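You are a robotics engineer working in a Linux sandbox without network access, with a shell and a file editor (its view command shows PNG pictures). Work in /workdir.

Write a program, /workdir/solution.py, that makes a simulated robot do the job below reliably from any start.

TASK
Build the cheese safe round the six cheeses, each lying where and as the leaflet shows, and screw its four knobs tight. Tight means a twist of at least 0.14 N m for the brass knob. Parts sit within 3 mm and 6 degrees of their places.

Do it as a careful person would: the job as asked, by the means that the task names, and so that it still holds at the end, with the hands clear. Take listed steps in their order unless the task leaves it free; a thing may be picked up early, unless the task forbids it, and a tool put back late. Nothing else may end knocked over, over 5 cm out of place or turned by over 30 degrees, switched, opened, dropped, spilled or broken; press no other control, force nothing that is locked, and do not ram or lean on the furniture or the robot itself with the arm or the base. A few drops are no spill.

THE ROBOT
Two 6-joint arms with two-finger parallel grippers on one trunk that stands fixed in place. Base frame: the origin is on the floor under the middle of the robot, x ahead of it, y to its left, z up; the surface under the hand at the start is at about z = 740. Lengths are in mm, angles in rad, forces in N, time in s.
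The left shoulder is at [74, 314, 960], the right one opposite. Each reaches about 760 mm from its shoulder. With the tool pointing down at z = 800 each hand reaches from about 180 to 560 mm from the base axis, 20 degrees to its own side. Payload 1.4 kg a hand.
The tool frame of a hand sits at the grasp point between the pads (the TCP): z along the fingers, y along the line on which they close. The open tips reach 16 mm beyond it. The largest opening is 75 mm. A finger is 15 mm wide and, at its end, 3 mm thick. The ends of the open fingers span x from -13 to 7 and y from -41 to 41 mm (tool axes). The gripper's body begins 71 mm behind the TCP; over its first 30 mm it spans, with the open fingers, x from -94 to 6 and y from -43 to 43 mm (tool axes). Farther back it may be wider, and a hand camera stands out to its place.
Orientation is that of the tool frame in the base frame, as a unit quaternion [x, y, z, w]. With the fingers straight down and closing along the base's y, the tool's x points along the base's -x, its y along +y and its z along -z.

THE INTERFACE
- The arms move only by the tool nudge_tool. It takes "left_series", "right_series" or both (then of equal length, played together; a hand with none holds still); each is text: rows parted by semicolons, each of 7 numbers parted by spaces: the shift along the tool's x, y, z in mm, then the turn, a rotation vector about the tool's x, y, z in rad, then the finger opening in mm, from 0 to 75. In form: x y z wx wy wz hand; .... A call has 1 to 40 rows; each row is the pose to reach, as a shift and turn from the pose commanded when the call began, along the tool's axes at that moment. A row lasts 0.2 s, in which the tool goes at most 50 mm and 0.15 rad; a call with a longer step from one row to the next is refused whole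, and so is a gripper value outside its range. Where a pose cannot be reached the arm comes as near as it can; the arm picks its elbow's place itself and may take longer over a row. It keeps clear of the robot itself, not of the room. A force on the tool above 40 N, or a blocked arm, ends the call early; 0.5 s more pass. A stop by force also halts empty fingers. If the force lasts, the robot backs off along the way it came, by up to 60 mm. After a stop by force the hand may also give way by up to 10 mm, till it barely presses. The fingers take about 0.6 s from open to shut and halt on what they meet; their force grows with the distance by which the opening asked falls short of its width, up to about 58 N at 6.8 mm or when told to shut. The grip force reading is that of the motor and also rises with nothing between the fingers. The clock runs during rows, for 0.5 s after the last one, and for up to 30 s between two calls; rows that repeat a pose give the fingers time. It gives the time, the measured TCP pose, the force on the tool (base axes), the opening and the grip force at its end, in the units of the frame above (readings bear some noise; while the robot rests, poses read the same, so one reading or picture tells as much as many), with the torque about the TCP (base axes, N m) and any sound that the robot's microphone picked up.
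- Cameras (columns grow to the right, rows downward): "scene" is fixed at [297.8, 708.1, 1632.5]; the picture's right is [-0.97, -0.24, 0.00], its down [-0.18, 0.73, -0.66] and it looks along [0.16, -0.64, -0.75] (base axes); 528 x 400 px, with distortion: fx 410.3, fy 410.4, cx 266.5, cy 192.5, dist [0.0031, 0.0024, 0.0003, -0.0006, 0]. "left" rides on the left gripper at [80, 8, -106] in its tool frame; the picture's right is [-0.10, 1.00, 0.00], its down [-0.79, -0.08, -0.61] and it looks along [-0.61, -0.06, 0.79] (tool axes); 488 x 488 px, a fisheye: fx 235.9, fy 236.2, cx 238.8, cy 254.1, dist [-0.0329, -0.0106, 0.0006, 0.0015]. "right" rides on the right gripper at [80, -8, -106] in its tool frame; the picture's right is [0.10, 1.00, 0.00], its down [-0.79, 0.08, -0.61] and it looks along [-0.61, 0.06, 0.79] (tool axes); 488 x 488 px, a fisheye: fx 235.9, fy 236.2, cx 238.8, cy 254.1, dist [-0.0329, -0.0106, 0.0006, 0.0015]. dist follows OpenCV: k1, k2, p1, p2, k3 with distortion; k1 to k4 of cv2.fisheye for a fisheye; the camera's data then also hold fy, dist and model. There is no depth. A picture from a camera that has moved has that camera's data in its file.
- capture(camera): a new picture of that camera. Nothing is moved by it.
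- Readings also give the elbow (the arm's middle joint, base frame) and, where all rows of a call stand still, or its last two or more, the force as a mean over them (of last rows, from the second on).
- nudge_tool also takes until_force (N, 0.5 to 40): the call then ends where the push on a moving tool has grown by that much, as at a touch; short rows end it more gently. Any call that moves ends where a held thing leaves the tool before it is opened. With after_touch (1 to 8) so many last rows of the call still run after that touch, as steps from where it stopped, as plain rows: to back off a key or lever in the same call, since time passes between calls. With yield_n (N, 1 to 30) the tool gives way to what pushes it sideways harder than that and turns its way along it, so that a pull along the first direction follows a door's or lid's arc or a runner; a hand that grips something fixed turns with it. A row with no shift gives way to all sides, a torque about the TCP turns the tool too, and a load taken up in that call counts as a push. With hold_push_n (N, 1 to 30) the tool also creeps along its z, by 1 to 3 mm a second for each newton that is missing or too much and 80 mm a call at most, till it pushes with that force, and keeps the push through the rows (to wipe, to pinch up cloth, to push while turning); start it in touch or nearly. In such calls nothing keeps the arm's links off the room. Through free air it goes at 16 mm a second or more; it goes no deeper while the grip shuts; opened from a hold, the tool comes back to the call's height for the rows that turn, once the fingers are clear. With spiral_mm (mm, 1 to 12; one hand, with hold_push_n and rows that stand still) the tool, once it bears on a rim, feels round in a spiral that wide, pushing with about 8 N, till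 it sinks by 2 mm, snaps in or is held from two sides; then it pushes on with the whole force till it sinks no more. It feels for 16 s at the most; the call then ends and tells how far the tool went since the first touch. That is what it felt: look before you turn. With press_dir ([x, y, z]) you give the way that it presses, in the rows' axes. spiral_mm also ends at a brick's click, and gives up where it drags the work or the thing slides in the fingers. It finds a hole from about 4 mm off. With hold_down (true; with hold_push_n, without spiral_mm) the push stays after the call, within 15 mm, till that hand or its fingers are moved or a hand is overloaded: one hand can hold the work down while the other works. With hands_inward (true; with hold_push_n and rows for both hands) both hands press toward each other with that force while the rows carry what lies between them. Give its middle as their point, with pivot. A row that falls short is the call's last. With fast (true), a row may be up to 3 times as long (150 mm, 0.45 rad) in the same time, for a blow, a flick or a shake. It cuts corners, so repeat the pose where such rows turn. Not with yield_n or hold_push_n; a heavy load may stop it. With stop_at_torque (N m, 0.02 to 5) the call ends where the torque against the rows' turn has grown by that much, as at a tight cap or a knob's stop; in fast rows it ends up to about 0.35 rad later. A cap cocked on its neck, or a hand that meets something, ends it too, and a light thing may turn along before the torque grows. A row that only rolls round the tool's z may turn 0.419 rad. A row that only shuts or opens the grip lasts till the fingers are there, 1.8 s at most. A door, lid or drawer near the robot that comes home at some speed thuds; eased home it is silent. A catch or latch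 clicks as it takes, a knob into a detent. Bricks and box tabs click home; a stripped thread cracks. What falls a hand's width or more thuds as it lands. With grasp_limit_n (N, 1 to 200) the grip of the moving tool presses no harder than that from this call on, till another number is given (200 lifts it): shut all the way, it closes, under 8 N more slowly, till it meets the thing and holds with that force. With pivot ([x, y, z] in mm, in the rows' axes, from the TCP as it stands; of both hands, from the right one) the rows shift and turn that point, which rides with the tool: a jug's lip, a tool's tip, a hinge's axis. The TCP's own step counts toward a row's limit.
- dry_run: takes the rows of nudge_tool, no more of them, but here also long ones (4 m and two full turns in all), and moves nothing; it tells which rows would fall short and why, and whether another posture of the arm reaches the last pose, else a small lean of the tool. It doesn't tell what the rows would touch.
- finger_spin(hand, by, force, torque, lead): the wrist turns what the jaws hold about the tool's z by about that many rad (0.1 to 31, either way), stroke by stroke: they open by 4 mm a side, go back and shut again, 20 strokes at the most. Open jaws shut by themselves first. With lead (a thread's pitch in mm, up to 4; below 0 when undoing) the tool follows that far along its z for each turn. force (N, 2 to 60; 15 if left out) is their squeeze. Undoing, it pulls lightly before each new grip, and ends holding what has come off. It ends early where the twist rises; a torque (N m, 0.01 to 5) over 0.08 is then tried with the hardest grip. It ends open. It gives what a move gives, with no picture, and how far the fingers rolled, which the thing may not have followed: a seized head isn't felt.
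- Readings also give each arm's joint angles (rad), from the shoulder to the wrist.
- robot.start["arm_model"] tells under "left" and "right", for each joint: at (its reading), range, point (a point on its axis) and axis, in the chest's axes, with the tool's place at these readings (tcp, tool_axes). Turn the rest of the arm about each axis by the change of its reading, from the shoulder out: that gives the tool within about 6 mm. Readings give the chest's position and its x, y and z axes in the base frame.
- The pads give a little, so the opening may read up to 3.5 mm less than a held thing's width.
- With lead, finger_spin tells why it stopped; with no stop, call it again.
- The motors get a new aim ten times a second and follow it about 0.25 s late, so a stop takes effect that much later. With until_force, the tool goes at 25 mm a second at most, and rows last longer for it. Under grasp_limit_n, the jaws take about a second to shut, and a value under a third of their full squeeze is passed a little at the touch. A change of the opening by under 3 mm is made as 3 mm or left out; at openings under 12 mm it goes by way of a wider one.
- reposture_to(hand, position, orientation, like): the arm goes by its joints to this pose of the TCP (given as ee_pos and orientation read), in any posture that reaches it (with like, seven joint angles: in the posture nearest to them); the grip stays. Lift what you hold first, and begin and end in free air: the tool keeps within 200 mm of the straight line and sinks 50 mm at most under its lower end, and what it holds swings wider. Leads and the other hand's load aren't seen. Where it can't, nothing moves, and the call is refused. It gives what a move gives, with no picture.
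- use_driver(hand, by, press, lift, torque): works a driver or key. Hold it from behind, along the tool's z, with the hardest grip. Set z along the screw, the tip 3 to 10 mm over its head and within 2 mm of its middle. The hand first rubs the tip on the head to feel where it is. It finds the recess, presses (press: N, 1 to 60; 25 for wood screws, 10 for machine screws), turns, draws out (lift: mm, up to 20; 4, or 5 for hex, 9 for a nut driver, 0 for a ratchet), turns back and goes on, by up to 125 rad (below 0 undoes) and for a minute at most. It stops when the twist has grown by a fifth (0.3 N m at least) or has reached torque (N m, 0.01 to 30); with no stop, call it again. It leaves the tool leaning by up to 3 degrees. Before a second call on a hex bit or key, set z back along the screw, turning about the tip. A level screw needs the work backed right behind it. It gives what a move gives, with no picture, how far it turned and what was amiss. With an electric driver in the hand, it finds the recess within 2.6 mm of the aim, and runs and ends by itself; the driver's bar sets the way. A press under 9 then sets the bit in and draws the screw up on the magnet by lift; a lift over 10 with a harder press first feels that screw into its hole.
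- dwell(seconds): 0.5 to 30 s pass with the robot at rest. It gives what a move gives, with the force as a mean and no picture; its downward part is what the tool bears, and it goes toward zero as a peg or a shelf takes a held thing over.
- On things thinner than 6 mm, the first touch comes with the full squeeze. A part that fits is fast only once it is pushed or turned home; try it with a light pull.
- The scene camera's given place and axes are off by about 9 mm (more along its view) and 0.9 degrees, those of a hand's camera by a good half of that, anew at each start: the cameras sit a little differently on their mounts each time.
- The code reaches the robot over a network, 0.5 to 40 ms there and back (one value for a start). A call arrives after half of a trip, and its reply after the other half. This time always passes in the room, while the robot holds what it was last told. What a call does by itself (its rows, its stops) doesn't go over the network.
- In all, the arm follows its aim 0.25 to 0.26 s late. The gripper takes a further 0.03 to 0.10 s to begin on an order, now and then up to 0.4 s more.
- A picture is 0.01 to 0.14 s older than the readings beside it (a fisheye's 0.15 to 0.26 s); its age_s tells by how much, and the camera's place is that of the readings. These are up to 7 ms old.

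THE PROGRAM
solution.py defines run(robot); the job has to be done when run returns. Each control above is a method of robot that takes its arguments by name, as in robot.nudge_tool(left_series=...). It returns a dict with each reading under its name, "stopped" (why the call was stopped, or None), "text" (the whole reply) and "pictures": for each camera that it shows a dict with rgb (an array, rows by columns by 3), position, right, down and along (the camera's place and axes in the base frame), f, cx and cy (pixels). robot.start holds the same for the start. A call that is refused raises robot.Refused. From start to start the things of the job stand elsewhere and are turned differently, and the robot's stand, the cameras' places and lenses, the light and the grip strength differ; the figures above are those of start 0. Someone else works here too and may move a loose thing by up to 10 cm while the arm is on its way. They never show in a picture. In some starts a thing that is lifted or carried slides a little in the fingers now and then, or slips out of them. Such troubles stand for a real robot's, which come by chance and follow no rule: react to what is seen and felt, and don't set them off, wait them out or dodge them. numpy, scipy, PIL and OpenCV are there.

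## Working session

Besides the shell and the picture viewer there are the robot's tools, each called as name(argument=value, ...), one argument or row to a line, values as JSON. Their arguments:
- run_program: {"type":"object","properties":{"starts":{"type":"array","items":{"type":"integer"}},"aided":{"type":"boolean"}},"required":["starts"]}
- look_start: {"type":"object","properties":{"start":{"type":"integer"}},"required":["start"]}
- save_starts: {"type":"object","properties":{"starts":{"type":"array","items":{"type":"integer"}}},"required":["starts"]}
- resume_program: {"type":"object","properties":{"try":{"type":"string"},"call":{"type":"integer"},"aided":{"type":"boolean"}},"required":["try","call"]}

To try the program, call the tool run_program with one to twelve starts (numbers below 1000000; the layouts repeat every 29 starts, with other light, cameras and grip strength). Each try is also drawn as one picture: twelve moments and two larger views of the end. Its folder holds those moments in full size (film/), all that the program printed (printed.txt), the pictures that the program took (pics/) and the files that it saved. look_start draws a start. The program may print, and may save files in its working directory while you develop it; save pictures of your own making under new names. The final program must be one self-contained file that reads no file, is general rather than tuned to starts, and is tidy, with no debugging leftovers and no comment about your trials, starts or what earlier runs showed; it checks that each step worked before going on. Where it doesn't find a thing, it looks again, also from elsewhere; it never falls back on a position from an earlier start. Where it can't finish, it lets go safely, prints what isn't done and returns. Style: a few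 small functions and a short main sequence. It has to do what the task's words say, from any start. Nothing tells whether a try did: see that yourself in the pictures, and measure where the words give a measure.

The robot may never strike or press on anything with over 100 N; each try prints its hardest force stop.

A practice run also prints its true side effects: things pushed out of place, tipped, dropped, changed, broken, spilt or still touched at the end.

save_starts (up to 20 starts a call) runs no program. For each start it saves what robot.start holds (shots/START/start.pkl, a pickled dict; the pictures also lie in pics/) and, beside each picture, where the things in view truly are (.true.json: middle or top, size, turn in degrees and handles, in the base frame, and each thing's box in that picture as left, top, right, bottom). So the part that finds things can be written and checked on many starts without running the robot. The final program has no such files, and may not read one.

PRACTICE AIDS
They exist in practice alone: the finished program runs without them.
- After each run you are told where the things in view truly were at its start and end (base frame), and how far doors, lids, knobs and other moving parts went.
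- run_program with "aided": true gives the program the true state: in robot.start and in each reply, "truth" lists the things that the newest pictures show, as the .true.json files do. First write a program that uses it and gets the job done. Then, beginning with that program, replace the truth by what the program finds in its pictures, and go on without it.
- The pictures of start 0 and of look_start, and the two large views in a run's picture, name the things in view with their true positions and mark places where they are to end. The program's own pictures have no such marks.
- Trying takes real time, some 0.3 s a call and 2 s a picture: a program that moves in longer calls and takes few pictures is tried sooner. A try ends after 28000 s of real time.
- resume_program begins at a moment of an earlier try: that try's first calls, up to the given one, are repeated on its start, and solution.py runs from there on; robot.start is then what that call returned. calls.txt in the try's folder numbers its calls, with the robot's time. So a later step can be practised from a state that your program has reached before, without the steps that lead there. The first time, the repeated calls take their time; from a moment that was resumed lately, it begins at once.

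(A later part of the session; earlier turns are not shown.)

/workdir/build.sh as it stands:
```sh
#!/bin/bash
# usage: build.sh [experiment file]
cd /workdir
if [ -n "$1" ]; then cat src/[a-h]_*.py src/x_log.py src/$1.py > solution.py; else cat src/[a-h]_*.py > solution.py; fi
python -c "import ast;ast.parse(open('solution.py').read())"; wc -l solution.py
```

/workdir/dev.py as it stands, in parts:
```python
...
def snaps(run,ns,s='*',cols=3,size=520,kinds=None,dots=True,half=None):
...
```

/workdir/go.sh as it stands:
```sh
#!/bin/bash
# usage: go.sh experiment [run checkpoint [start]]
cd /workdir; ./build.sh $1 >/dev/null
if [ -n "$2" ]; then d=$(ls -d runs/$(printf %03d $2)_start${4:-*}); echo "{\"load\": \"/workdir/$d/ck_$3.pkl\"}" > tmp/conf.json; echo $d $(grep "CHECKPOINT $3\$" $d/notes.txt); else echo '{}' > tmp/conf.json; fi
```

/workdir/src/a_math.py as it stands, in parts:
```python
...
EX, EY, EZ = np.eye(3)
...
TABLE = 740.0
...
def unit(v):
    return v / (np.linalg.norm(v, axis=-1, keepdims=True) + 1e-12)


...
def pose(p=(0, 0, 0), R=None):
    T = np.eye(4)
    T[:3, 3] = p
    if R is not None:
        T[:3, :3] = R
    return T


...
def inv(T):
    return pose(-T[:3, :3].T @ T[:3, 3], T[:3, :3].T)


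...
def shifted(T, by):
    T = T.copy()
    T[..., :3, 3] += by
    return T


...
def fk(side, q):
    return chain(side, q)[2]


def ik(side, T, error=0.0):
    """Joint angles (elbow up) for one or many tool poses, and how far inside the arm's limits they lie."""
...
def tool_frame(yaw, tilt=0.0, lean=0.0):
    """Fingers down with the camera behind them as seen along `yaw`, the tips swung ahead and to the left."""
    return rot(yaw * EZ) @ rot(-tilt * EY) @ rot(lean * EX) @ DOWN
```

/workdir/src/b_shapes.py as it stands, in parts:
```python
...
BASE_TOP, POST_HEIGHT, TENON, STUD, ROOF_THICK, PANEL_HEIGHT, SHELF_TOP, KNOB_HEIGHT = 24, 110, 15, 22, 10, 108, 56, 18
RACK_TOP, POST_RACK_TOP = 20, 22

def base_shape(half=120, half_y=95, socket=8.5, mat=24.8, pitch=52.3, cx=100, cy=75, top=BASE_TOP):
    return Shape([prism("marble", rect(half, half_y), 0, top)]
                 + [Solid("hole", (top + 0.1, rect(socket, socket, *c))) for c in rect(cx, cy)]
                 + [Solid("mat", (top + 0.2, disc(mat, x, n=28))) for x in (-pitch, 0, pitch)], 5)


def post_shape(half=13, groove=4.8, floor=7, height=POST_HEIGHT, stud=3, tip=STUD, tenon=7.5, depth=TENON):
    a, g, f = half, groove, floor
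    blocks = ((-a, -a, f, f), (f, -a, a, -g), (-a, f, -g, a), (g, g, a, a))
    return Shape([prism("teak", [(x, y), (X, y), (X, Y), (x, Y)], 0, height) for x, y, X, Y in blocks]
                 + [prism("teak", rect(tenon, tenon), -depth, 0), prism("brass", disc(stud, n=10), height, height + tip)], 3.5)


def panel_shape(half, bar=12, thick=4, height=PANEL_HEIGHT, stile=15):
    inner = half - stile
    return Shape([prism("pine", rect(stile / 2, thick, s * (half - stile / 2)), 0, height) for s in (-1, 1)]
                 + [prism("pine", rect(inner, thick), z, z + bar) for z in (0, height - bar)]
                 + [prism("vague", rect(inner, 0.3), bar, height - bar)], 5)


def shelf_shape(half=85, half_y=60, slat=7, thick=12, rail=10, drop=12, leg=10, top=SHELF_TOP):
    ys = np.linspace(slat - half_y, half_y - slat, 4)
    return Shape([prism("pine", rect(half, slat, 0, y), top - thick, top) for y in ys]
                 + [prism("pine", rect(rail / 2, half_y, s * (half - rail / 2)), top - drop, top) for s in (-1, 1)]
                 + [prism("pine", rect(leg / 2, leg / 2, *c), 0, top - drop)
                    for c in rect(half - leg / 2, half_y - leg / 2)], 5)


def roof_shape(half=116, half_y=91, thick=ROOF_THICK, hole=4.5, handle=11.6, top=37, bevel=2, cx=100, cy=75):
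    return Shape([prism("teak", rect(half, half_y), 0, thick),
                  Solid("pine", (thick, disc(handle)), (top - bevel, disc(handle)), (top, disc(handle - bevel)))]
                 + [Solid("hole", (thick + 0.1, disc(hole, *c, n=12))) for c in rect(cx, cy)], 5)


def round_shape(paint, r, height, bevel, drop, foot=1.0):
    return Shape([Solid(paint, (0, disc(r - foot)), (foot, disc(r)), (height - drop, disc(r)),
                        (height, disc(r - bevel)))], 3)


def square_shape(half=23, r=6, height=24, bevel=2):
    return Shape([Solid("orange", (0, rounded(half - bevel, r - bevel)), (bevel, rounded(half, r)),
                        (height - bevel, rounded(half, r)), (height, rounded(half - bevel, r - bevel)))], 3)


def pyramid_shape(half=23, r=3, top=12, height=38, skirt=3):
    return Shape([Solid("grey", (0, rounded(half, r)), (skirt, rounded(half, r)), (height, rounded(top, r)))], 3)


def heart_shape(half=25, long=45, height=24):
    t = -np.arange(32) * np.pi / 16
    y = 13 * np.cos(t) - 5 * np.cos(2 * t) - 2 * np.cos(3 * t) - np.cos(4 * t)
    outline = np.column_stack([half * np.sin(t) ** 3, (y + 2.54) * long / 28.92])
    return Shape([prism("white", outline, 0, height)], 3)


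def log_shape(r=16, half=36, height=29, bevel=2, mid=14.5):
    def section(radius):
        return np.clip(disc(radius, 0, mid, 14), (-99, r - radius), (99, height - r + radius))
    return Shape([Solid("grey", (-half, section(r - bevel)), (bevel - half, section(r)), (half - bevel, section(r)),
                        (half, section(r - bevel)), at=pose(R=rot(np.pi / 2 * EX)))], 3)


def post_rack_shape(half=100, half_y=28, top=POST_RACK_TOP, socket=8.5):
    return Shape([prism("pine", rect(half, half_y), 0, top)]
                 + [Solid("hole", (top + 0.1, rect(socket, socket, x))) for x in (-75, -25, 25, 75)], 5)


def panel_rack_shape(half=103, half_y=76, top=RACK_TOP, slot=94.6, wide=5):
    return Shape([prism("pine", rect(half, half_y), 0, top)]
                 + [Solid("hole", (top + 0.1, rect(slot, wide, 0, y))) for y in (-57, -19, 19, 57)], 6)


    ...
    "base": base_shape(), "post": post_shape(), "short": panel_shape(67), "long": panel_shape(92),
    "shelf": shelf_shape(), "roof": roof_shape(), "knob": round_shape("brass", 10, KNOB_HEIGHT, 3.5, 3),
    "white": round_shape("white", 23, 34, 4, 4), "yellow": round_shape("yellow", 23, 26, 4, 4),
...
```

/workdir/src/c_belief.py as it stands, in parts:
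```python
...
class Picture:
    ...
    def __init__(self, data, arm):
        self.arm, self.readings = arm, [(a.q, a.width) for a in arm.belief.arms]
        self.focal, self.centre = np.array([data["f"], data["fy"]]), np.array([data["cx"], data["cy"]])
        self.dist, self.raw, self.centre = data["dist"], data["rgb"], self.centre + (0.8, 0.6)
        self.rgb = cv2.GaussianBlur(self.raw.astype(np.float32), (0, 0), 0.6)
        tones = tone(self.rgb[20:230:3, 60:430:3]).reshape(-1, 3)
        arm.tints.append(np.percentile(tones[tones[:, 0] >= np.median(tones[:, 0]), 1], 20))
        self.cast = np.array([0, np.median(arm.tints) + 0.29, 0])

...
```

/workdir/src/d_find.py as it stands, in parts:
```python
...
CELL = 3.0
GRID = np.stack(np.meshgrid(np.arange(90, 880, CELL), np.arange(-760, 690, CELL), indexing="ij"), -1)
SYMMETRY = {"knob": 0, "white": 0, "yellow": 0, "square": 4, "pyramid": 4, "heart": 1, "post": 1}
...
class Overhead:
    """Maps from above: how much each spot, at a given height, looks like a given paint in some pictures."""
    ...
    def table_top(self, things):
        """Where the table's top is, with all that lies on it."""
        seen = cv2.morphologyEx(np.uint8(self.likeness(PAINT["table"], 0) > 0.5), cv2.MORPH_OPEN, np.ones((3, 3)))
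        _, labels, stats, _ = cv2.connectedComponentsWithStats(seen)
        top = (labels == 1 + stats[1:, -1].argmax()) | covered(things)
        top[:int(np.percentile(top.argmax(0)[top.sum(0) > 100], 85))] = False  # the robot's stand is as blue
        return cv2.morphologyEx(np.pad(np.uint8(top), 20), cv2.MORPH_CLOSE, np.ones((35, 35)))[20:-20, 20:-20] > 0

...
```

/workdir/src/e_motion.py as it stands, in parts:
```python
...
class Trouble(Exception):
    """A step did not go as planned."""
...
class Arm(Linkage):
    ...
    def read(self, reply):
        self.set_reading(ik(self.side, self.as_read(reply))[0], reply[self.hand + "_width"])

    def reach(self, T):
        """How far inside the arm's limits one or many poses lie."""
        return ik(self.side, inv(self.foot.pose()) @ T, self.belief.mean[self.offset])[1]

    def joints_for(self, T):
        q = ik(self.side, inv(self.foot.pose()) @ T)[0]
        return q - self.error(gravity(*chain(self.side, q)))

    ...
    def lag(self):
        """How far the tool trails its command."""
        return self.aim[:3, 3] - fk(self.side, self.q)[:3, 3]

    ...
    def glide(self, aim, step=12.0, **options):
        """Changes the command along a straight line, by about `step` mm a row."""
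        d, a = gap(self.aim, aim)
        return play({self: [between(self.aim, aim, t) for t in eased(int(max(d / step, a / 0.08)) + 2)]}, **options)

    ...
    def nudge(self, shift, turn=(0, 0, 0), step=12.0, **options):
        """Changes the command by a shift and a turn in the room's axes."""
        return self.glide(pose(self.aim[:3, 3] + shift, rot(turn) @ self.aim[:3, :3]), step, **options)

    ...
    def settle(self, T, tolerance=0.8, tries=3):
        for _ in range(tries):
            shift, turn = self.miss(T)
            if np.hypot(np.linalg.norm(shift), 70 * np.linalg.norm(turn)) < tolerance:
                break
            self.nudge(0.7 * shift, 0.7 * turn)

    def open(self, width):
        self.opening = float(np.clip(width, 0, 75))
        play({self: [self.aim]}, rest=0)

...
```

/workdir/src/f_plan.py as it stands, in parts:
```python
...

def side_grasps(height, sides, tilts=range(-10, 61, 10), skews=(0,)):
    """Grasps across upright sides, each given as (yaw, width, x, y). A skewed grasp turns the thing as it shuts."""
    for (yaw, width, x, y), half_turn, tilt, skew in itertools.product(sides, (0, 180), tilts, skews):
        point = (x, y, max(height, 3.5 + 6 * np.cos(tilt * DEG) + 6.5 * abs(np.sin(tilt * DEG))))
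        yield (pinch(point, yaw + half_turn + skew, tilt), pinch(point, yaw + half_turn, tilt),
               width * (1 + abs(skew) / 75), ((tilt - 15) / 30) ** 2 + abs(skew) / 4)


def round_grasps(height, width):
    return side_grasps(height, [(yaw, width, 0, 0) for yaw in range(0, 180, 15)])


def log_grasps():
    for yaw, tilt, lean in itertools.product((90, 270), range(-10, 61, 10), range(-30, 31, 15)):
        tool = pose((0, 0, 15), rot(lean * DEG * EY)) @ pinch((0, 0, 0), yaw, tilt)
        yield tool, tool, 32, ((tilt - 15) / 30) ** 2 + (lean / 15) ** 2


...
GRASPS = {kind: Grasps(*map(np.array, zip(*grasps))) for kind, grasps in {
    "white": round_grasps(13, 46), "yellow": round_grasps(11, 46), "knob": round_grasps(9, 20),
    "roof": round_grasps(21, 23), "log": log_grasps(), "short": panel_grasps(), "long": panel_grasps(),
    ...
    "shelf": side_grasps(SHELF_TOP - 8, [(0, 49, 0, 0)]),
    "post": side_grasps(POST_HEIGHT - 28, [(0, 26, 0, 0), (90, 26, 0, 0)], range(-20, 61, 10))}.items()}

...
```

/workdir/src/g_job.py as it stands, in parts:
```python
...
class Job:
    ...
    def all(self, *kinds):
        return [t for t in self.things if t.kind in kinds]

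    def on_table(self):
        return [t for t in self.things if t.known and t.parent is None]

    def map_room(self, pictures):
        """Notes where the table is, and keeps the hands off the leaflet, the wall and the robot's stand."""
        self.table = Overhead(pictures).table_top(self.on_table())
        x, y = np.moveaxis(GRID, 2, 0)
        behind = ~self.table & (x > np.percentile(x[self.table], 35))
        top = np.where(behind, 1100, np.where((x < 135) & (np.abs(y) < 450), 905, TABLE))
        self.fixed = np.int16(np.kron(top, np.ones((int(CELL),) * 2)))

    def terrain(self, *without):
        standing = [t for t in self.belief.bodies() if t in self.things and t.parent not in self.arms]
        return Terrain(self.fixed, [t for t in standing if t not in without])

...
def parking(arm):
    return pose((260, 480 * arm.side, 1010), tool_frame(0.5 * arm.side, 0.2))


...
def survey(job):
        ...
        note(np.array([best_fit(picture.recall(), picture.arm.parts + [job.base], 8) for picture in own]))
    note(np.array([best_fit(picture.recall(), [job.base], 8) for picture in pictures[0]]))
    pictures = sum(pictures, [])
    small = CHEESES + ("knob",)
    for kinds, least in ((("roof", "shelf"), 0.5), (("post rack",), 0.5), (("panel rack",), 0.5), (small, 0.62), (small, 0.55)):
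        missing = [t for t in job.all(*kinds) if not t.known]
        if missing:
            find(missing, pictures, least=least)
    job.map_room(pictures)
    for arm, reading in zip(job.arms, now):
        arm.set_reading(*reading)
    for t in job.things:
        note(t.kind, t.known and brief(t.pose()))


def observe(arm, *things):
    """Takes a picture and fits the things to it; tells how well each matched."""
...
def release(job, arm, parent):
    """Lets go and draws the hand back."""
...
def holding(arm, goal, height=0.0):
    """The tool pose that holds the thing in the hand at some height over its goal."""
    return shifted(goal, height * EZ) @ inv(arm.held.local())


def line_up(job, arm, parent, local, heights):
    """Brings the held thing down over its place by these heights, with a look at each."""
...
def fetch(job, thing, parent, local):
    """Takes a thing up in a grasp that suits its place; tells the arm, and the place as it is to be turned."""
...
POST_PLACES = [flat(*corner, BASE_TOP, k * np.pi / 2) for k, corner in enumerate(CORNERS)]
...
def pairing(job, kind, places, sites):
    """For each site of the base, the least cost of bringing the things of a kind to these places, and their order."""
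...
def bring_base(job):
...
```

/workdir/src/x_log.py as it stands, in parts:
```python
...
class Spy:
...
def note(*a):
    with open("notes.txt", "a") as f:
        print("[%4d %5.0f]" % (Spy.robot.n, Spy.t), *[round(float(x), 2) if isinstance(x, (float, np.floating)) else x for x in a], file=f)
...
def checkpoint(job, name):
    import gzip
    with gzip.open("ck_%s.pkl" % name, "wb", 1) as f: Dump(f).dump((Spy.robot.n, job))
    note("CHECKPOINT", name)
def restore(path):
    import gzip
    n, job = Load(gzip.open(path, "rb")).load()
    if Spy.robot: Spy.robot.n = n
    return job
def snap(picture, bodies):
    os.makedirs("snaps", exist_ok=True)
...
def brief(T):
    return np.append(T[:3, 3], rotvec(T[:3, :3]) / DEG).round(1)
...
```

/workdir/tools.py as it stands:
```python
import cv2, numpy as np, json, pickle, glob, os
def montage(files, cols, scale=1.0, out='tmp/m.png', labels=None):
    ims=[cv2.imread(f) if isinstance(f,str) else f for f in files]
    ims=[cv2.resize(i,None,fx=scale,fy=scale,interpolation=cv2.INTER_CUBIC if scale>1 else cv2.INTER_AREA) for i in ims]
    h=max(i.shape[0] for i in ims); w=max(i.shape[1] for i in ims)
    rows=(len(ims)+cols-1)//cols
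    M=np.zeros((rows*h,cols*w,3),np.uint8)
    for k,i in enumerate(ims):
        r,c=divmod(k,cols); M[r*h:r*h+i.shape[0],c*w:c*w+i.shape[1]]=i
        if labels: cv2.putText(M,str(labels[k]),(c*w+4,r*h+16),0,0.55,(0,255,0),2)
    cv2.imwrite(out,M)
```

```bash
cd /workdir && python - <<'E'
def sub(f,*pairs):
    s=open(f).read()
    for a,b in zip(pairs[::2],pairs[1::2]):
        assert a in s,(f,a); s=s.replace(a,b)
    open(f,'w').write(s)
open('/workdir/ed.py','w').write('''def sub(f,*pairs):
    f='/workdir/src/'+[x for x in __import__('os').listdir('/workdir/src') if x.startswith(f)][0]; s=open(f).read()
    for a,b in zip(pairs[::2],pairs[1::2]):
        assert a in s,(f,a); s=s.replace(a,b)
    open(f,'w').write(s)
def cut(f,a,b,new):
    f='/workdir/src/'+[x for x in __import__('os').listdir('/workdir/src') if x.startswith(f)][0]; s=open(f).read()
    i=s.index(a); j=s.index(b,i) if b else len(s); open(f,'w').write(s[:i]+new+s[j:])
''')
from ed import *
sub('b_','56, 18\n','56, 22\n','round_shape("brass", 10, KNOB_HEIGHT, 3.5, 3)','round_shape("brass", 11, KNOB_HEIGHT, 4, 4, 0.5)',
 'bevel, drop, foot=1.0','bevel, drop, foot=3.0','half=23, r=6, height=24, bevel=2','half=23, r=6.5, height=24.3, bevel=3',
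 'half=23, r=3, top=12, height=38, skirt=3','half=22.8, r=4.7, top=12, height=38, skirt=13','bevel=2, mid=14.5','bevel=2, mid=13.2',
 'groove=4.8, floor=7, height=POST_HEIGHT, stud=3','groove=4.9, floor=6.8, height=POST_HEIGHT, stud=2.9','bar=12, thick=4, height=PANEL_HEIGHT, stile=15','bar=13, thick=4, height=PANEL_HEIGHT, stile=14',
 'slat=7, thick=12, rail=10, drop=12','slat=6.75, thick=11.6, rail=9.5, drop=11.6','handle=11.6, top=37, bevel=2','handle=11.8, top=37, bevel=2.6',
 'socket=8.5, mat=24.8','socket=8.8, mat=24.9','top=POST_RACK_TOP, socket=8.5','top=POST_RACK_TOP, socket=8.8','half=103, half_y=76','half=102.5, half_y=76','half=25, long=45','half=24.8, long=45')
sub('c_','(0.8, 0.6)','(1.3, 0.3)')
sub('f_','round_grasps(9, 20)','round_grasps(11, 22)','tilts=range(-10, 61, 10)','tilts=range(-20, 61, 10)','(90, 270), range(-10, 61, 10)','(90, 270), range(-20, 61, 10)',', range(-20, 61, 10))}.items()',')}.items()',
  '3.5 + 6 * np.cos','4.2 + 6 * np.cos')
cut('g_','    def map_room','    def terrain','''    def map_room(self, table):
        """Notes where the table is, and keeps the hands off the leaflet, the wall and the robot's own body."""
        x, y = np.moveaxis(GRID, 2, 0)
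        tall = (~table & (x > np.percentile(x[table], 35))) | (np.hypot(x - 65, np.abs(y) - 300) < 85)
        top = np.where(tall, 1100, np.where((x < 150) & (np.abs(y) < 450), 915, TABLE))
        self.table, self.fixed = table, np.int16(np.kron(top, np.ones((int(CELL),) * 2)))

''')
sub('g_','job.map_room(pictures)','job.map_room(Overhead(pictures).table_top(job.on_table()))','pose((260, 480 * arm.side, 1010), tool_frame(0.5 * arm.side, 0.2))','pose((300, 500 * arm.side, 1010), tool_frame(0.5 * arm.side, 0.2))')
sub('d_','np.arange(90, 880, CELL)','np.arange(90, 880, CELL)')
cut('e_','    def reach(','    def joints_for','''    def reach(self, T):
        """How far one or many poses lie inside the arm's limits and clear of the robot's chest."""
        q, margin = ik(self.side, inv(self.foot.pose()) @ T, self.belief.mean[self.offset])
        wrist = np.maximum(T[..., :3, :] @ (-44, 0, -166.3, 1) - (130, np.inf, 900), 0)
        return np.min([margin, 2 * (1.2 - q[..., 0]), np.linalg.norm(wrist, axis=-1) / 100 - 1.05], 0)

''')
sub('x_log','''    if Spy.robot: Spy.robot.n = n
''','''    if Spy.robot: Spy.robot.n = n
    job.map_room(job.table)
''')
E
cat > src/x2.py <<'E'
def experiment(robot, job):
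    bring_base(job)
    checkpoint(job, "based")
E
./go.sh x2 20 survey 11
```

```text
runs/020_start11 [ 27 51] CHECKPOINT survey
```

resume_program(
  try="020_start11",
  call=27,
  aided=true,
)

```text
start 11: the program ran to its end; ended at 329 s after 159 calls; force stops 0; side effects: none; picture: runs/021_start11/film.png
truly, at the start (base frame, mm): marble base middle [551.0, -46.0, 752.0], turned -90.0 degrees; grooved post middle [347.0, 387.0, 820.0], turned 102.0 degrees; grooved post middle [357.0, 338.0, 820.0], turned 102.0 degrees; grooved post middle [367.0, 289.0, 820.0], turned 102.0 degrees; grooved post middle [377.0, 240.0, 820.0], turned 102.0 degrees; short gauze panel middle [460.0, 313.0, 800.0], turned -88.0 degrees; short gauze panel middle [498.0, 314.0, 800.0], turned -88.0 degrees; long gauze panel middle [536.0, 315.0, 800.0], turned -88.0 degrees; long gauze panel middle [574.0, 316.0, 800.0], turned -88.0 degrees; slatted shelf middle [322.0, -365.0, 768.0], turned -85.0 degrees; wooden roof middle [540.0, -310.0, 758.0], turned 1.0 degrees; round white cheese middle [688.0, 140.0, 757.0], turned 98.0 degrees; pyramid cheese middle [388.0, 168.0, 759.0], turned -173.0 degrees; round yellow cheese middle [379.0, 52.0, 753.0], turned 154.0 degrees; heart cheese middle [389.0, -173.0, 752.0], turned 18.0 degrees; log cheese middle [261.0, 405.0, 754.0], turned -153.0 degrees
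truly, at the end (base frame, mm): marble base middle [364.0, 18.0, 752.0], turned -90.0 degrees; grooved post middle [347.0, 387.0, 820.0], turned 102.0 degrees; grooved post middle [357.0, 338.0, 820.0], turned 102.0 degrees; grooved post middle [367.0, 289.0, 820.0], turned 102.0 degrees; grooved post middle [377.0, 240.0, 820.0], turned 102.0 degrees; short gauze panel middle [460.0, 313.0, 800.0], turned -88.0 degrees; short gauze panel middle [498.0, 314.0, 800.0], turned -88.0 degrees; long gauze panel middle [536.0, 315.0, 800.0], turned -88.0 degrees; long gauze panel middle [574.0, 316.0, 800.0], turned -88.0 degrees; slatted shelf middle [322.0, -365.0, 768.0], turned -85.0 degrees; wooden roof middle [540.0, -310.0, 758.0], turned 1.0 degrees; round white cheese middle [688.0, 140.0, 757.0], turned 98.0 degrees; round yellow cheese middle [508.0, 500.0, 753.0], turned -117.0 degrees; heart cheese middle [408.0, -527.0, 752.0], turned 60.0 degrees; log cheese middle [261.0, 405.0, 754.0], turned -153.0 degrees; square cheese middle [300.0, 580.0, 752.0], turned 29.0 degrees
```

```bash
cd /workdir && cut -c1-150 runs/021_start11/notes.txt | sed 's/ finger+.*//' | grep -v "at grasp\|lifted"
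```

```text
[  27     0] site [360.   20.  740.    0.    0.   89.8] 13.14 599
[  27     0] ASIDE pyramid 4.38 left 84 [ 405.  542.  740.   -0.   -0. -150.]
[  30    64]   see left pyramid 0.63/100
[  30    64]   moved [-0.6 -1.9  0.   0.1  0.  -0.8]
[  34    70]   grip 45.5 6.1
[  37    73]   see left pyramid 0.60/98
[  37    73]   in hand [ 0.17 -0.27 -0.89  0.56 -0.26  0.7 ] lag [0.28 0.14 0.75] 45.5
[  44    90]   down [-0.4 -0.  -0.1 -0.1  0.1  0.3] lag [ 0.4  -0.29 -1.49]
[  47    93]   see left pyramid 0.63/63
[  47    93]   left at [ 0.2 -1.1 -0.  -0.1  0.   0.1]
[  47    93] ASIDE yellow 2.92 left 139 [510. 500. 740.   0.   0.  90.]
[  50   104]   see left yellow 0.78/63
[  50   104]   moved [ 0.2 -2.4 -0.  -0.1 -0.   0.9]
[  53   109]   grip 45.2 6.2
[  56   112]   see left yellow 0.70/63
[  56   112]   in hand [ 0.27 -0.09  0.1   0.05 -0.36 -0.51] lag [ 0.42 -0.92  0.77] 45.2
[  65   128]   down [-0.3  0.6  0.7 -0.1 -0.2 -0.4] lag [ 1.11  0.02 -0.25]
[  68   130]   see left yellow 0.78/63
[  68   130]   left at [-0.   1.2 -0.  -0.1 -0.  -0.2]
[  68   130] ASIDE heart 3.1 right 36 [ 405. -529.  740.    0.    0.   60.]
[  71   139]   see right heart 0.85/64
[  71   139]   moved [ 0.2  0.1  0.2 -0.1  0.   0.5]
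[  74   144]   grip 48.7 6.4
[  77   147]   see right heart 0.73/62
[  77   147]   in hand [-1.92  0.02 -0.39  0.18 -0.49  0.66] lag [ 0.04 -0.18  1.73] 48.7
[  86   162]   down [ 0.7 -0.   0.3  0.  -0.2 -0.2] lag [ 0.18  0.01 -1.41]
[  89   165]   see right heart 0.87/64
[  89   165]   left at [ 0.5  0.5  0.  -0.   0.   0.3]
[  89   165] ASIDE square 3.03 left 12 [300. 584. 740.   0.   0. 120.]
[  92   174]   see left square 0.72/85
[  92   174]   moved [ 0.1  0.6 -0.   0.  -0.1  0.4]
[  97   181]   grip 45.5 6.2
[ 100   184]   see left square 0.61/85
[ 100   184]   in hand [-0.74  0.2   0.22 -0.71  0.05 -0.36] lag [-0.12 -0.47  1.86] 45.5
[ 108   200]   down [-0.1  1.1 -0.1  0.  -0.   0.2] lag [ 0.65  0.79 -0.74]
[ 111   203]   see left square 0.85/65
[ 111   203]   left at [-1.9  1.  -0.  -0.  -0.2 -1.2]
[ 111   203] ASIDE knob 3.37 left 211 [489. 584. 740.   0.   0.  30.]
[ 113   211]   see left knob 0.84/40
[ 113   211]   moved [ 1.9 -3.1 -0.1 -0.   0.   0.2]
[ 116   215]   grip 21.5 19.0
[ 119   218]   see left knob 0.70/38
[ 119   218]   in hand [ 0.17  0.09 -1.53  0.02  0.41 -0.08] lag [0.53 0.04 2.13] 21.5
[ 128   233]   down [-0.1 -0.2  0.1  0.1 -0.   0. ] lag [ 0.27  0.64 -0.98]
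[ 131   236]   see left knob 0.83/26
[ 131   236]   left at [ 1.  -0.1 -0.   0.  -0.   0.4]
[ 131   236] ASIDE knob 2.99 right 130 [ 510. -487.  740.   -0.   -0. -120.]
[ 134   246]   see right knob 0.84/40
[ 134   246]   moved [-0.2  0.6  0.1 -0.  -0.  -0.9]
[ 136   249]   grip 20.9 17.8
[ 139   252]   see right knob 0.74/34
[ 139   252]   in hand [-0.56 -0.35 -1.06  0.24  1.15  0.23] lag [-0.42  1.21  1.88] 20.9
[ 145   264]   down [ 0.9  0.6  0.7 -0.  -0.1 -0.1] lag [0.68 0.08 0.02]
[ 148   267]   see right knob 0.89/40
[ 148   267]   left at [ 0.9  0.7  0.  -0.  -0.  -0.7]
[ 148   267] ASIDE knob 3.58 right 184 [ 342. -214.  740.    0.    0.  -60.]
[ 150   276]   see right knob 0.75/40
[ 150   276]   moved [-1.2 -1.4  0.1 -0.  -0.  -0.7]
[ 153   280]   grip 21.5 19.9
[ 156   283]   see right knob 0.51/39
[ 156   283]   in hand [ 1.05 -0.07 -1.11  0.38  1.53 -0.15] lag [-0.5   0.52  1.75] 21.5
[ 162   293]   down [-0.4 -0.2  0.9  0.2 -0.2  0. ] lag [ 0.59  0.46 -1.62]
[ 165   296]   see right knob 0.86/41
[ 165   296]   left at [ 0.2 -0.2  0.1 -0.  -0.   0. ]
[ 165   296] CHECKPOINT cleared
[ 165   296] pull 5 (np.int64(68), np.int64(111)) 1.89
[ 167   302]   see left base 0.88/162
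[ 167   302]   moved [-0.1 -0.   0.1  0.2 -0.2  0.1]
[ 169   304]   pressed [ 0.4 -0.   1.7  0.2 -0.4 -0. ] [-0.94  0.24 -1.61]
[ 170   306]   grip 11.3
[ 172   308]   see right base 0.86/321
[ 172   308]   moved [ 2.5  0.2 -0.  -0.   0.  -0.1]
[ 176   313]   pressed [-0.2  1.1  2.2  0.  -0.1  0.1] [ 1.07 -0.83 -0.38]
[ 177   314]   grip 11.3
[ 178   320]   pulled [-8.26  4.36 -0.  ] [-11.35   4.67   0.  ] [-8.76  4.66 -3.49] [-11.33   4.65   1.05] 11.3 11.6
[ 179   322]   pulled [ 0.6  -0.41 -0.  ] [-0.24 -0.5   0.  ] [-8.12  4.22 -2.99] [-11.48   4.23   1.05] 11.3 11.6
[ 183   326]   see left base 0.88/174
[ 186   329]   see right base 0.87/328
[ 186   329]   base at [361.9  17.6 740.3   0.2  -0.   90. ] [360.   20.  740.    0.   -0.   89.8]
[ 186   329] CHECKPOINT based
[ 186   329] real time 367.02 cpu 15.27
```

```bash
cd /workdir && cat > src/x2.py <<'E'
def plug(job, arm, parent, local, depth):
    thing = arm.held
    goal = line_up(job, arm, parent, local, (depth + 18, depth + 4))
    for dx, dy in [(0, 0), (1.3, 0), (-1.3, 0), (0, 1.3), (0, -1.3), (2.6, 0), (-2.6, 0)]:
        ahead = unit(arm.pose()[:3, 0] * (1, 1, 0)); at = shifted(goal, dx * ahead + dy * np.cross(EZ, ahead))
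        arm.settle(holding(arm, at, depth + 2.5), 0.5)
        note("  try", dx, dy, brief(inv(goal) @ thing.pose()))
        arm.nudge(-7 * EZ, step=2)
        note("   ->", brief(inv(goal) @ thing.pose()), arm.lag())
        if (thing.pose() - goal)[2, 3] < depth - 3.0: break
        observe(arm, thing, parent); note("   ->", brief(inv(parent.pose() @ local) @ thing.pose()))
        arm.nudge(7 * EZ)
    else: raise Trouble("no")
    while arm.lag()[2] > -7:
        arm.nudge(-(4 if depth < 30 or (thing.pose() - goal)[2, 3] < 22 else 20) * EZ, step=4); note("   ..", brief(inv(goal) @ thing.pose()), arm.lag(), np.array(arm.robot.last[arm.hand + "_wrist_force"]), [l for l in arm.robot.last["text"].split("\n") if "sound" in l or "click" in l])
    observe(arm, thing, parent); note("   home", brief(inv(parent.pose() @ local) @ thing.pose()))
    arm.glide(fk(arm.side, arm.q))
    release(job, arm, parent)
    observe(arm, thing, parent); note("  left at", brief(inv(local) @ thing.local()))
def experiment(robot, job):
    order = pairing(job, "post", POST_PLACES, job.base.pose()[None])[1][0]
    todo = sorted(zip([job.all("post")[i] for i in order], POST_PLACES), key=lambda p: -np.linalg.norm((job.base.pose() @ p[1])[:2, 3] - (60, 300)))
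    for post, place in todo:
        arm, local = fetch(job, post, job.base, place)
        plug(job, arm, job.base, local, TENON)
    checkpoint(job, "posts")
E
./go.sh x2 21 based
```

```text
runs/021_start11 [ 186 329] CHECKPOINT based
```

resume_program(
  try="021_start11",
  call=186,
  aided=true,
)

```text
start 11: the program ran to its end; ended at 506 s after 127 calls; force stops 0; side effects: none; picture: runs/022_start11/film.png
truly, at the start (base frame, mm): marble base middle [551.0, -46.0, 752.0], turned -90.0 degrees; grooved post middle [347.0, 387.0, 820.0], turned 102.0 degrees; grooved post middle [357.0, 338.0, 820.0], turned 102.0 degrees; grooved post middle [367.0, 289.0, 820.0], turned 102.0 degrees; grooved post middle [377.0, 240.0, 820.0], turned 102.0 degrees; short gauze panel middle [460.0, 313.0, 800.0], turned -88.0 degrees; short gauze panel middle [498.0, 314.0, 800.0], turned -88.0 degrees; long gauze panel middle [536.0, 315.0, 800.0], turned -88.0 degrees; long gauze panel middle [574.0, 316.0, 800.0], turned -88.0 degrees; slatted shelf middle [322.0, -365.0, 768.0], turned -85.0 degrees; wooden roof middle [540.0, -310.0, 758.0], turned 1.0 degrees; round white cheese middle [688.0, 140.0, 757.0], turned 98.0 degrees; pyramid cheese middle [388.0, 168.0, 759.0], turned -173.0 degrees; round yellow cheese middle [379.0, 52.0, 753.0], turned 154.0 degrees; heart cheese middle [389.0, -173.0, 752.0], turned 18.0 degrees; log cheese middle [261.0, 405.0, 754.0], turned -153.0 degrees
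truly, at the end (base frame, mm): marble base middle [364.0, 18.0, 752.0], turned -90.0 degrees; grooved post middle [288.0, 118.0, 822.0], turned -90.0 degrees; grooved post middle [290.0, -82.0, 822.0], turned 0.0 degrees; grooved post middle [438.0, 118.0, 822.0], turned -179.0 degrees; grooved post middle [440.0, -82.0, 822.0], turned 89.0 degrees; short gauze panel middle [460.0, 313.0, 800.0], turned -88.0 degrees; short gauze panel middle [498.0, 314.0, 800.0], turned -88.0 degrees; long gauze panel middle [536.0, 315.0, 800.0], turned -88.0 degrees; long gauze panel middle [574.0, 316.0, 800.0], turned -88.0 degrees; slatted shelf middle [322.0, -365.0, 768.0], turned -85.0 degrees; wooden roof middle [540.0, -310.0, 758.0], turned 1.0 degrees; round white cheese middle [688.0, 140.0, 757.0], turned 98.0 degrees; pyramid cheese middle [406.0, 541.0, 759.0], turned 30.0 degrees; round yellow cheese middle [508.0, 500.0, 753.0], turned -117.0 degrees; heart cheese middle [408.0, -527.0, 752.0], turned 60.0 degrees; log cheese middle [261.0, 405.0, 754.0], turned -153.0 degrees
```

```bash
cd /workdir && export OMP_NUM_THREADS=1 && cut -c1-170 runs/022_start11/notes.txt | sed 's/ finger+.*//' | head -100; python -c "
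from dev import *
ns=sorted(int(f[:4]) for f in os.listdir('runs/022_start11/snaps')); print(ns); snaps(22,ns[1:7],kinds=['post'],size=560)"
```

```text
[ 186     0] FETCH post 2.43 left 32 [437.  -82.4 763.8   0.2  -0.   90. ]
[ 189   338]   see left post 0.72/126
[ 189   338]   moved [ 0.5 -0.5  0.2 -0.  -0.  -0.1]
[ 191   341]   at grasp [-0.4  0.4 -0.2  0.  -0.1 -0.1] lag [-0.14 -0.13 -0.72]
[ 192   342]   grip 25.5 40.2
[ 193   344]   lifted [ 1.   0.2  0.7 -0.1  0.3  0.2] lag [0.43 0.05 1.16] 25.5
[ 195   346]   see left post 0.58/127
[ 195   346]   in hand [-1.74  0.09  0.48 -0.08  1.23 -0.49] lag [ 0.95 -0.24  0.48] 25.5
[ 197   350]   see left post 0.60/127 base 0.92/139
[ 197   350]   over 33 [-0.9 -0.5 32.6 -0.3  0.   0.2]
[ 201   354]   see left post 0.58/127 base 0.90/141
[ 201   354]   over 19 [-0.1  0.6 18.   0.1 -0.2 -0.1]
[ 204   357]   try 0 0 [ 0.1 -0.5 17.3 -0.1  0.1 -0.1]
[ 205   359]    -> [ 0.4 -0.3 11.6 -0.3  0.  -0.1] [ 1.02 -1.44  0.33]
[ 206   360]    .. [ 0.6 -0.2  7.6 -0.3  0.  -0.1] [ 1.22 -1.54  0.33] [ 0.6 -0.5  1.1] []
[ 207   362]    .. [ 0.3 -0.6  2.4 -0.3  0.1 -0.1] [ 0.92 -1.24  1.53] [ 0.8 -0.3 -0.2] []
[ 208   363]    .. [ 0.3 -0.5 -0.2 -0.3  0.  -0.2] [ 0.92 -1.14  0.13] [-1.6  0.4 -0.6] []
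[ 209   364]    .. [ 0.5 -0.6 -1.  -0.4 -0.  -0.2] [ 1.02 -1.24 -3.07] [ 0.9 -1.3  7.8] []
[ 210   366]    .. [ 1.1 -2.2 -2.2 -0.7  0.  -0.2] [ 0.02 -1.84 -5.87] [-0.3  1.4  7.8] []
[ 211   367]    .. [ 0.8 -3.4 -3.2 -1.   0.  -0.3] [-0.68 -1.54 -8.87] [-2.7  3.2 11.9] []
[ 212   367]   see left post 0.53/123 base 0.88/127
[ 212   367]    home [-0.4 -3.9 -0.8 -1.4  0.1 -0.3]
[ 216   372]   see left post 0.72/130 base 0.90/153
[ 216   372]   left at [-0.6 -1.7 -0.3 -0.8  0.  -1.4]
[ 216   372] FETCH post 2.19 left 31 [286.9 -82.2 764.2   0.2   0.1   0.1]
[ 218   376]   see left post 0.71/127
[ 218   376]   moved [-0.2 -0.1  0.  -0.   0.  -0.2]
[ 219   379]   at grasp [-0.4 -0.5  0.  -0.2  0.1  0. ] lag [-0.49  0.24 -0.03]
[ 220   380]   grip 25.5 40.2
[ 221   382]   lifted [ 1.1 -1.   0.8  0.1  0.1  0.1] lag [0.44 1.09 1.1 ] 25.5
[ 223   383]   see left post 0.57/128
[ 223   383]   in hand [-0.82 -0.11 -0.17  0.1   0.21  0.04] lag [0.76 0.39 0.82] 25.5
[ 225   390]   see left post 0.61/130 base 0.89/124
[ 225   390]   over 33 [ 1.4  2.  33.7  0.2 -0.   0.8]
[ 228   392]   see left post 0.61/130 base 0.89/119
[ 228   392]   over 19 [ 1.  -0.2 19.5  0.   0.   0.2]
[ 231   396]   try 0 0 [ 0.6 -1.3 18.  -0.3 -0.3 -0.1]
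[ 232   398]    -> [-0.6 -0.2 12.6 -0.  -0.1 -0.1] [ 0.69 -0.93 -0.91]
[ 233   398]   see left post 0.58/127 base 0.84/117
[ 233   398]    -> [ 0.  -1.1 13.  -0.2 -0.2 -0. ]
[ 237   402]   try 1.3 0 [-0.2  1.9 17.8 -0.2  0.1  0.2]
[ 238   404]    -> [ 1.2  1.5 12.2 -0.4 -0.1  0.1] [-0.63 -0.97 -0.5 ]
[ 239   404]   see left post 0.59/129 base 0.84/117
[ 239   404]    -> [ 0.3 -0.1 12.8 -0.7 -0.1  0.1]
[ 243   409]   try -1.3 0 [-0.5 -1.4 18.   0.2  0.1 -0.2]
[ 244   410]    -> [-0.6 -1.  10.8  0.2  0.1 -0.2] [ 0.72  0.04 -0.4 ]
[ 245   412]    .. [-0.4 -0.7  6.2  0.2  0.1 -0.2] [ 0.52 -0.16  0.2 ] [ 0.5 -0.6 -0.3] []
[ 246   413]    .. [-0.4 -0.5  3.1  0.3  0.1 -0.2] [ 0.52 -0.16 -0.7 ] [ 0.4 -0.9 -0.5] []
[ 247   415]    .. [-0.3 -0.4 -1.1  0.2  0.2 -0.1] [ 0.42 -0.46 -0.4 ] [ 0.2  0.1 -0.5] []
[ 248   416]    .. [-1.  -0.8 -2.2  0.2  0.1 -0.1] [ 1.22 -0.06 -3.4 ] [-0.2  0.7  7.6] []
[ 249   417]    .. [-0.4 -0.6 -3.2  0.2  0.1  0. ] [ 0.62 -0.26 -6.4 ] [-0.5  0.4 15.5] []
[ 250   419]    .. [-0.8 -1.  -3.8  0.   0.2 -0. ] [ 0.92 -0.06 -9.8 ] [-0.5  2.  18.9] []
[ 251   419]   see left post 0.58/124 base 0.85/110
[ 251   419]    home [ 0.3 -2.2 -1.6 -0.3 -0.2  0.2]
[ 255   423]   see left post 0.79/132 base 0.89/129
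[ 255   423]   left at [ 0.5 -1.3 -1.  -0.2 -0.2 -0.4]
[ 255   423] FETCH post 1.24 left 13 [ 436.   118.3  764.5   -0.1    0.3 -179.8]
[ 257   427]   see left post 0.76/131
[ 257   427]   moved [-0.4  0.4  0.2 -0.1  0.1 -0. ]
[ 261   433]   at grasp [-0.5  0.4  0.1  0.1 -0.1 -0.2] lag [-0.29  0.98 -0.16]
[ 262   434]   grip 25.5 39.0
[ 263   436]   lifted [-0.  -0.7  0.7  0.1 -0.   0.1] lag [0.41 0.34 0.63] 25.5
[ 265   438]   see left post 0.59/130
[ 265   438]   in hand [-1.95 -0.16  0.71  0.19  0.38  0.31] lag [-0.14  0.56  1.51] 25.5
[ 267   443]   see left post 0.61/130 base 0.90/162
[ 267   443]   over 33 [ 1.1 -0.7 33.8 -0.  -0.4 -0.5]
[ 272   448]   see left post 0.62/130 base 0.90/157
[ 272   448]   over 19 [ 0.  -0.6 18.7 -0.3  0.3 -0.2]
[ 274   450]   try 0 0 [ 0.2 -0.4 17.3 -0.2  0.   0.1]
[ 275   452]    -> [-0.7 -0.1 11.5 -0.2  0.1  0.1] [ 0.52 -0.04 -0.89]
[ 276   453]    .. [-0.3  0.4  7.3 -0.1  0.1  0. ] [ 1.02  0.36 -0.69] [-0.3  0.7  0.1] []
[ 277   455]    .. [-1.  -0.   2.2 -0.   0.1 -0. ] [ 0.32 -0.24  0.41] [-0.7 -0.3 -0.2] []
[ 278   456]    .. [-0.9  0.1 -0.5 -0.1  0.   0.1] [ 0.32 -0.04 -0.89] [-0.5  0.  -0.3] []
[ 279   458]    .. [-0.5  0.2 -1.7 -0.1  0.  -0. ] [ 0.72  0.06 -3.69] [-0.6  0.3  8.9] []
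[ 280   459]    .. [-1.3 -0.3 -3.3 -0.1  0.2 -0.1] [ 0.22 -0.54 -6.09] [-2.   0.3 16.6] []
[ 281   460]    .. [-1.3 -0.3 -3.8 -0.1  0.4 -0.2] [ 0.52 -0.44 -9.59] [-2.8  1.7 21.4] []
[ 282   460]   see left post 0.60/117 base 0.89/147
[ 282   460]    home [-2.6  0.6 -1.7  0.1  0.7 -0.2]
[ 286   465]   see left post 0.81/127 base 0.90/171
[ 286   465]   left at [-1.5  0.4 -0.7  0.1  0.5  0.2]
[ 286   465] FETCH post 1.31 left 3 [286.2 117.8 764.8   0.    0.3 -89.9]
[ 288   470]   see left post 0.80/129
[ 288   470]   moved [ 0.2 -0.   0.1 -0.1  0.  -0.3]
[ 290   473]   at grasp [-0.1  0.2 -0.2  0.1 -0.2 -0. ] lag [ 0.07  0.81 -0.75]
[ 291   475]   grip 25.5 40.2
[ 292   477]   lifted [ 0.3  0.8  1.3 -0.1  0.   0. ] lag [0.56 0.18 1.34] 25.5
[ 294   478]   see left post 0.69/128
[ 294   478]   in hand [-1.14 -0.06  1.24  0.6  -0.08 -0.03] lag [0.86 0.33 0.49] 25.5
[ 296   487]   see left post 0.66/127 base 0.88/215
[ 296   487]   over 33 [-0.8 -0.1 32.3 -0.   0.2  0.5]
[ 298   488]   see left post 0.63/127 base 0.86/216
[ 298   488]   over 19 [-0.5  0.3 19.5  0.1  0.2  0.3]
[ 301   492]   try 0 0 [ 1.   0.4 17.8  0.2 -0.2 -0.2]
[ 302   493]    -> [ 0.5  1.  11.9  0.1 -0.1 -0.1] [-1.03 -0.04 -0.98]
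[ 303   495]    .. [ 0.7 -0.   8.2  0.1 -0.3 -0.2] [ 0.07 -0.14 -1.18] [-0.3 -0.2  0.8] []
[ 304   496]    .. [ 0.8 -0.2  3.7 -0.1 -0.1 -0.2] [ 0.07  0.16 -0.68] [-0.6  0.4 -0.7] []
[ 305   498]    .. [ 1.5 -0.2 -0.7  0.  -0.1 -0.3] [ 0.27  0.96 -0.28] [ 0.  -0.4 -0.6] []
[ 306   499]    .. [ 0.5 -0.4 -2.4 -0.  -0.1 -0.2] [ 0.47 -0.04 -2.58] [ 1.1 -0.7 10.2] []
[ 307   500]    .. [ 0.3 -0.7 -3.  -0.1 -0.2 -0.1] [ 0.57 -0.44 -5.88] [-0.4 -1.  20.6] []
[ 308   502]    .. [-0.6 -1.2 -5.  -0.1 -0.2  0.1] [ 1.17 -1.34 -7.88] [-0.3  0.2 26.7] []
[189, 195, 197, 201, 212, 216, 218, 223, 225, 228, 233, 239, 251, 255, 257, 265, 267, 272, 282, 286, 288, 294, 296, 298, 309, 313]
```

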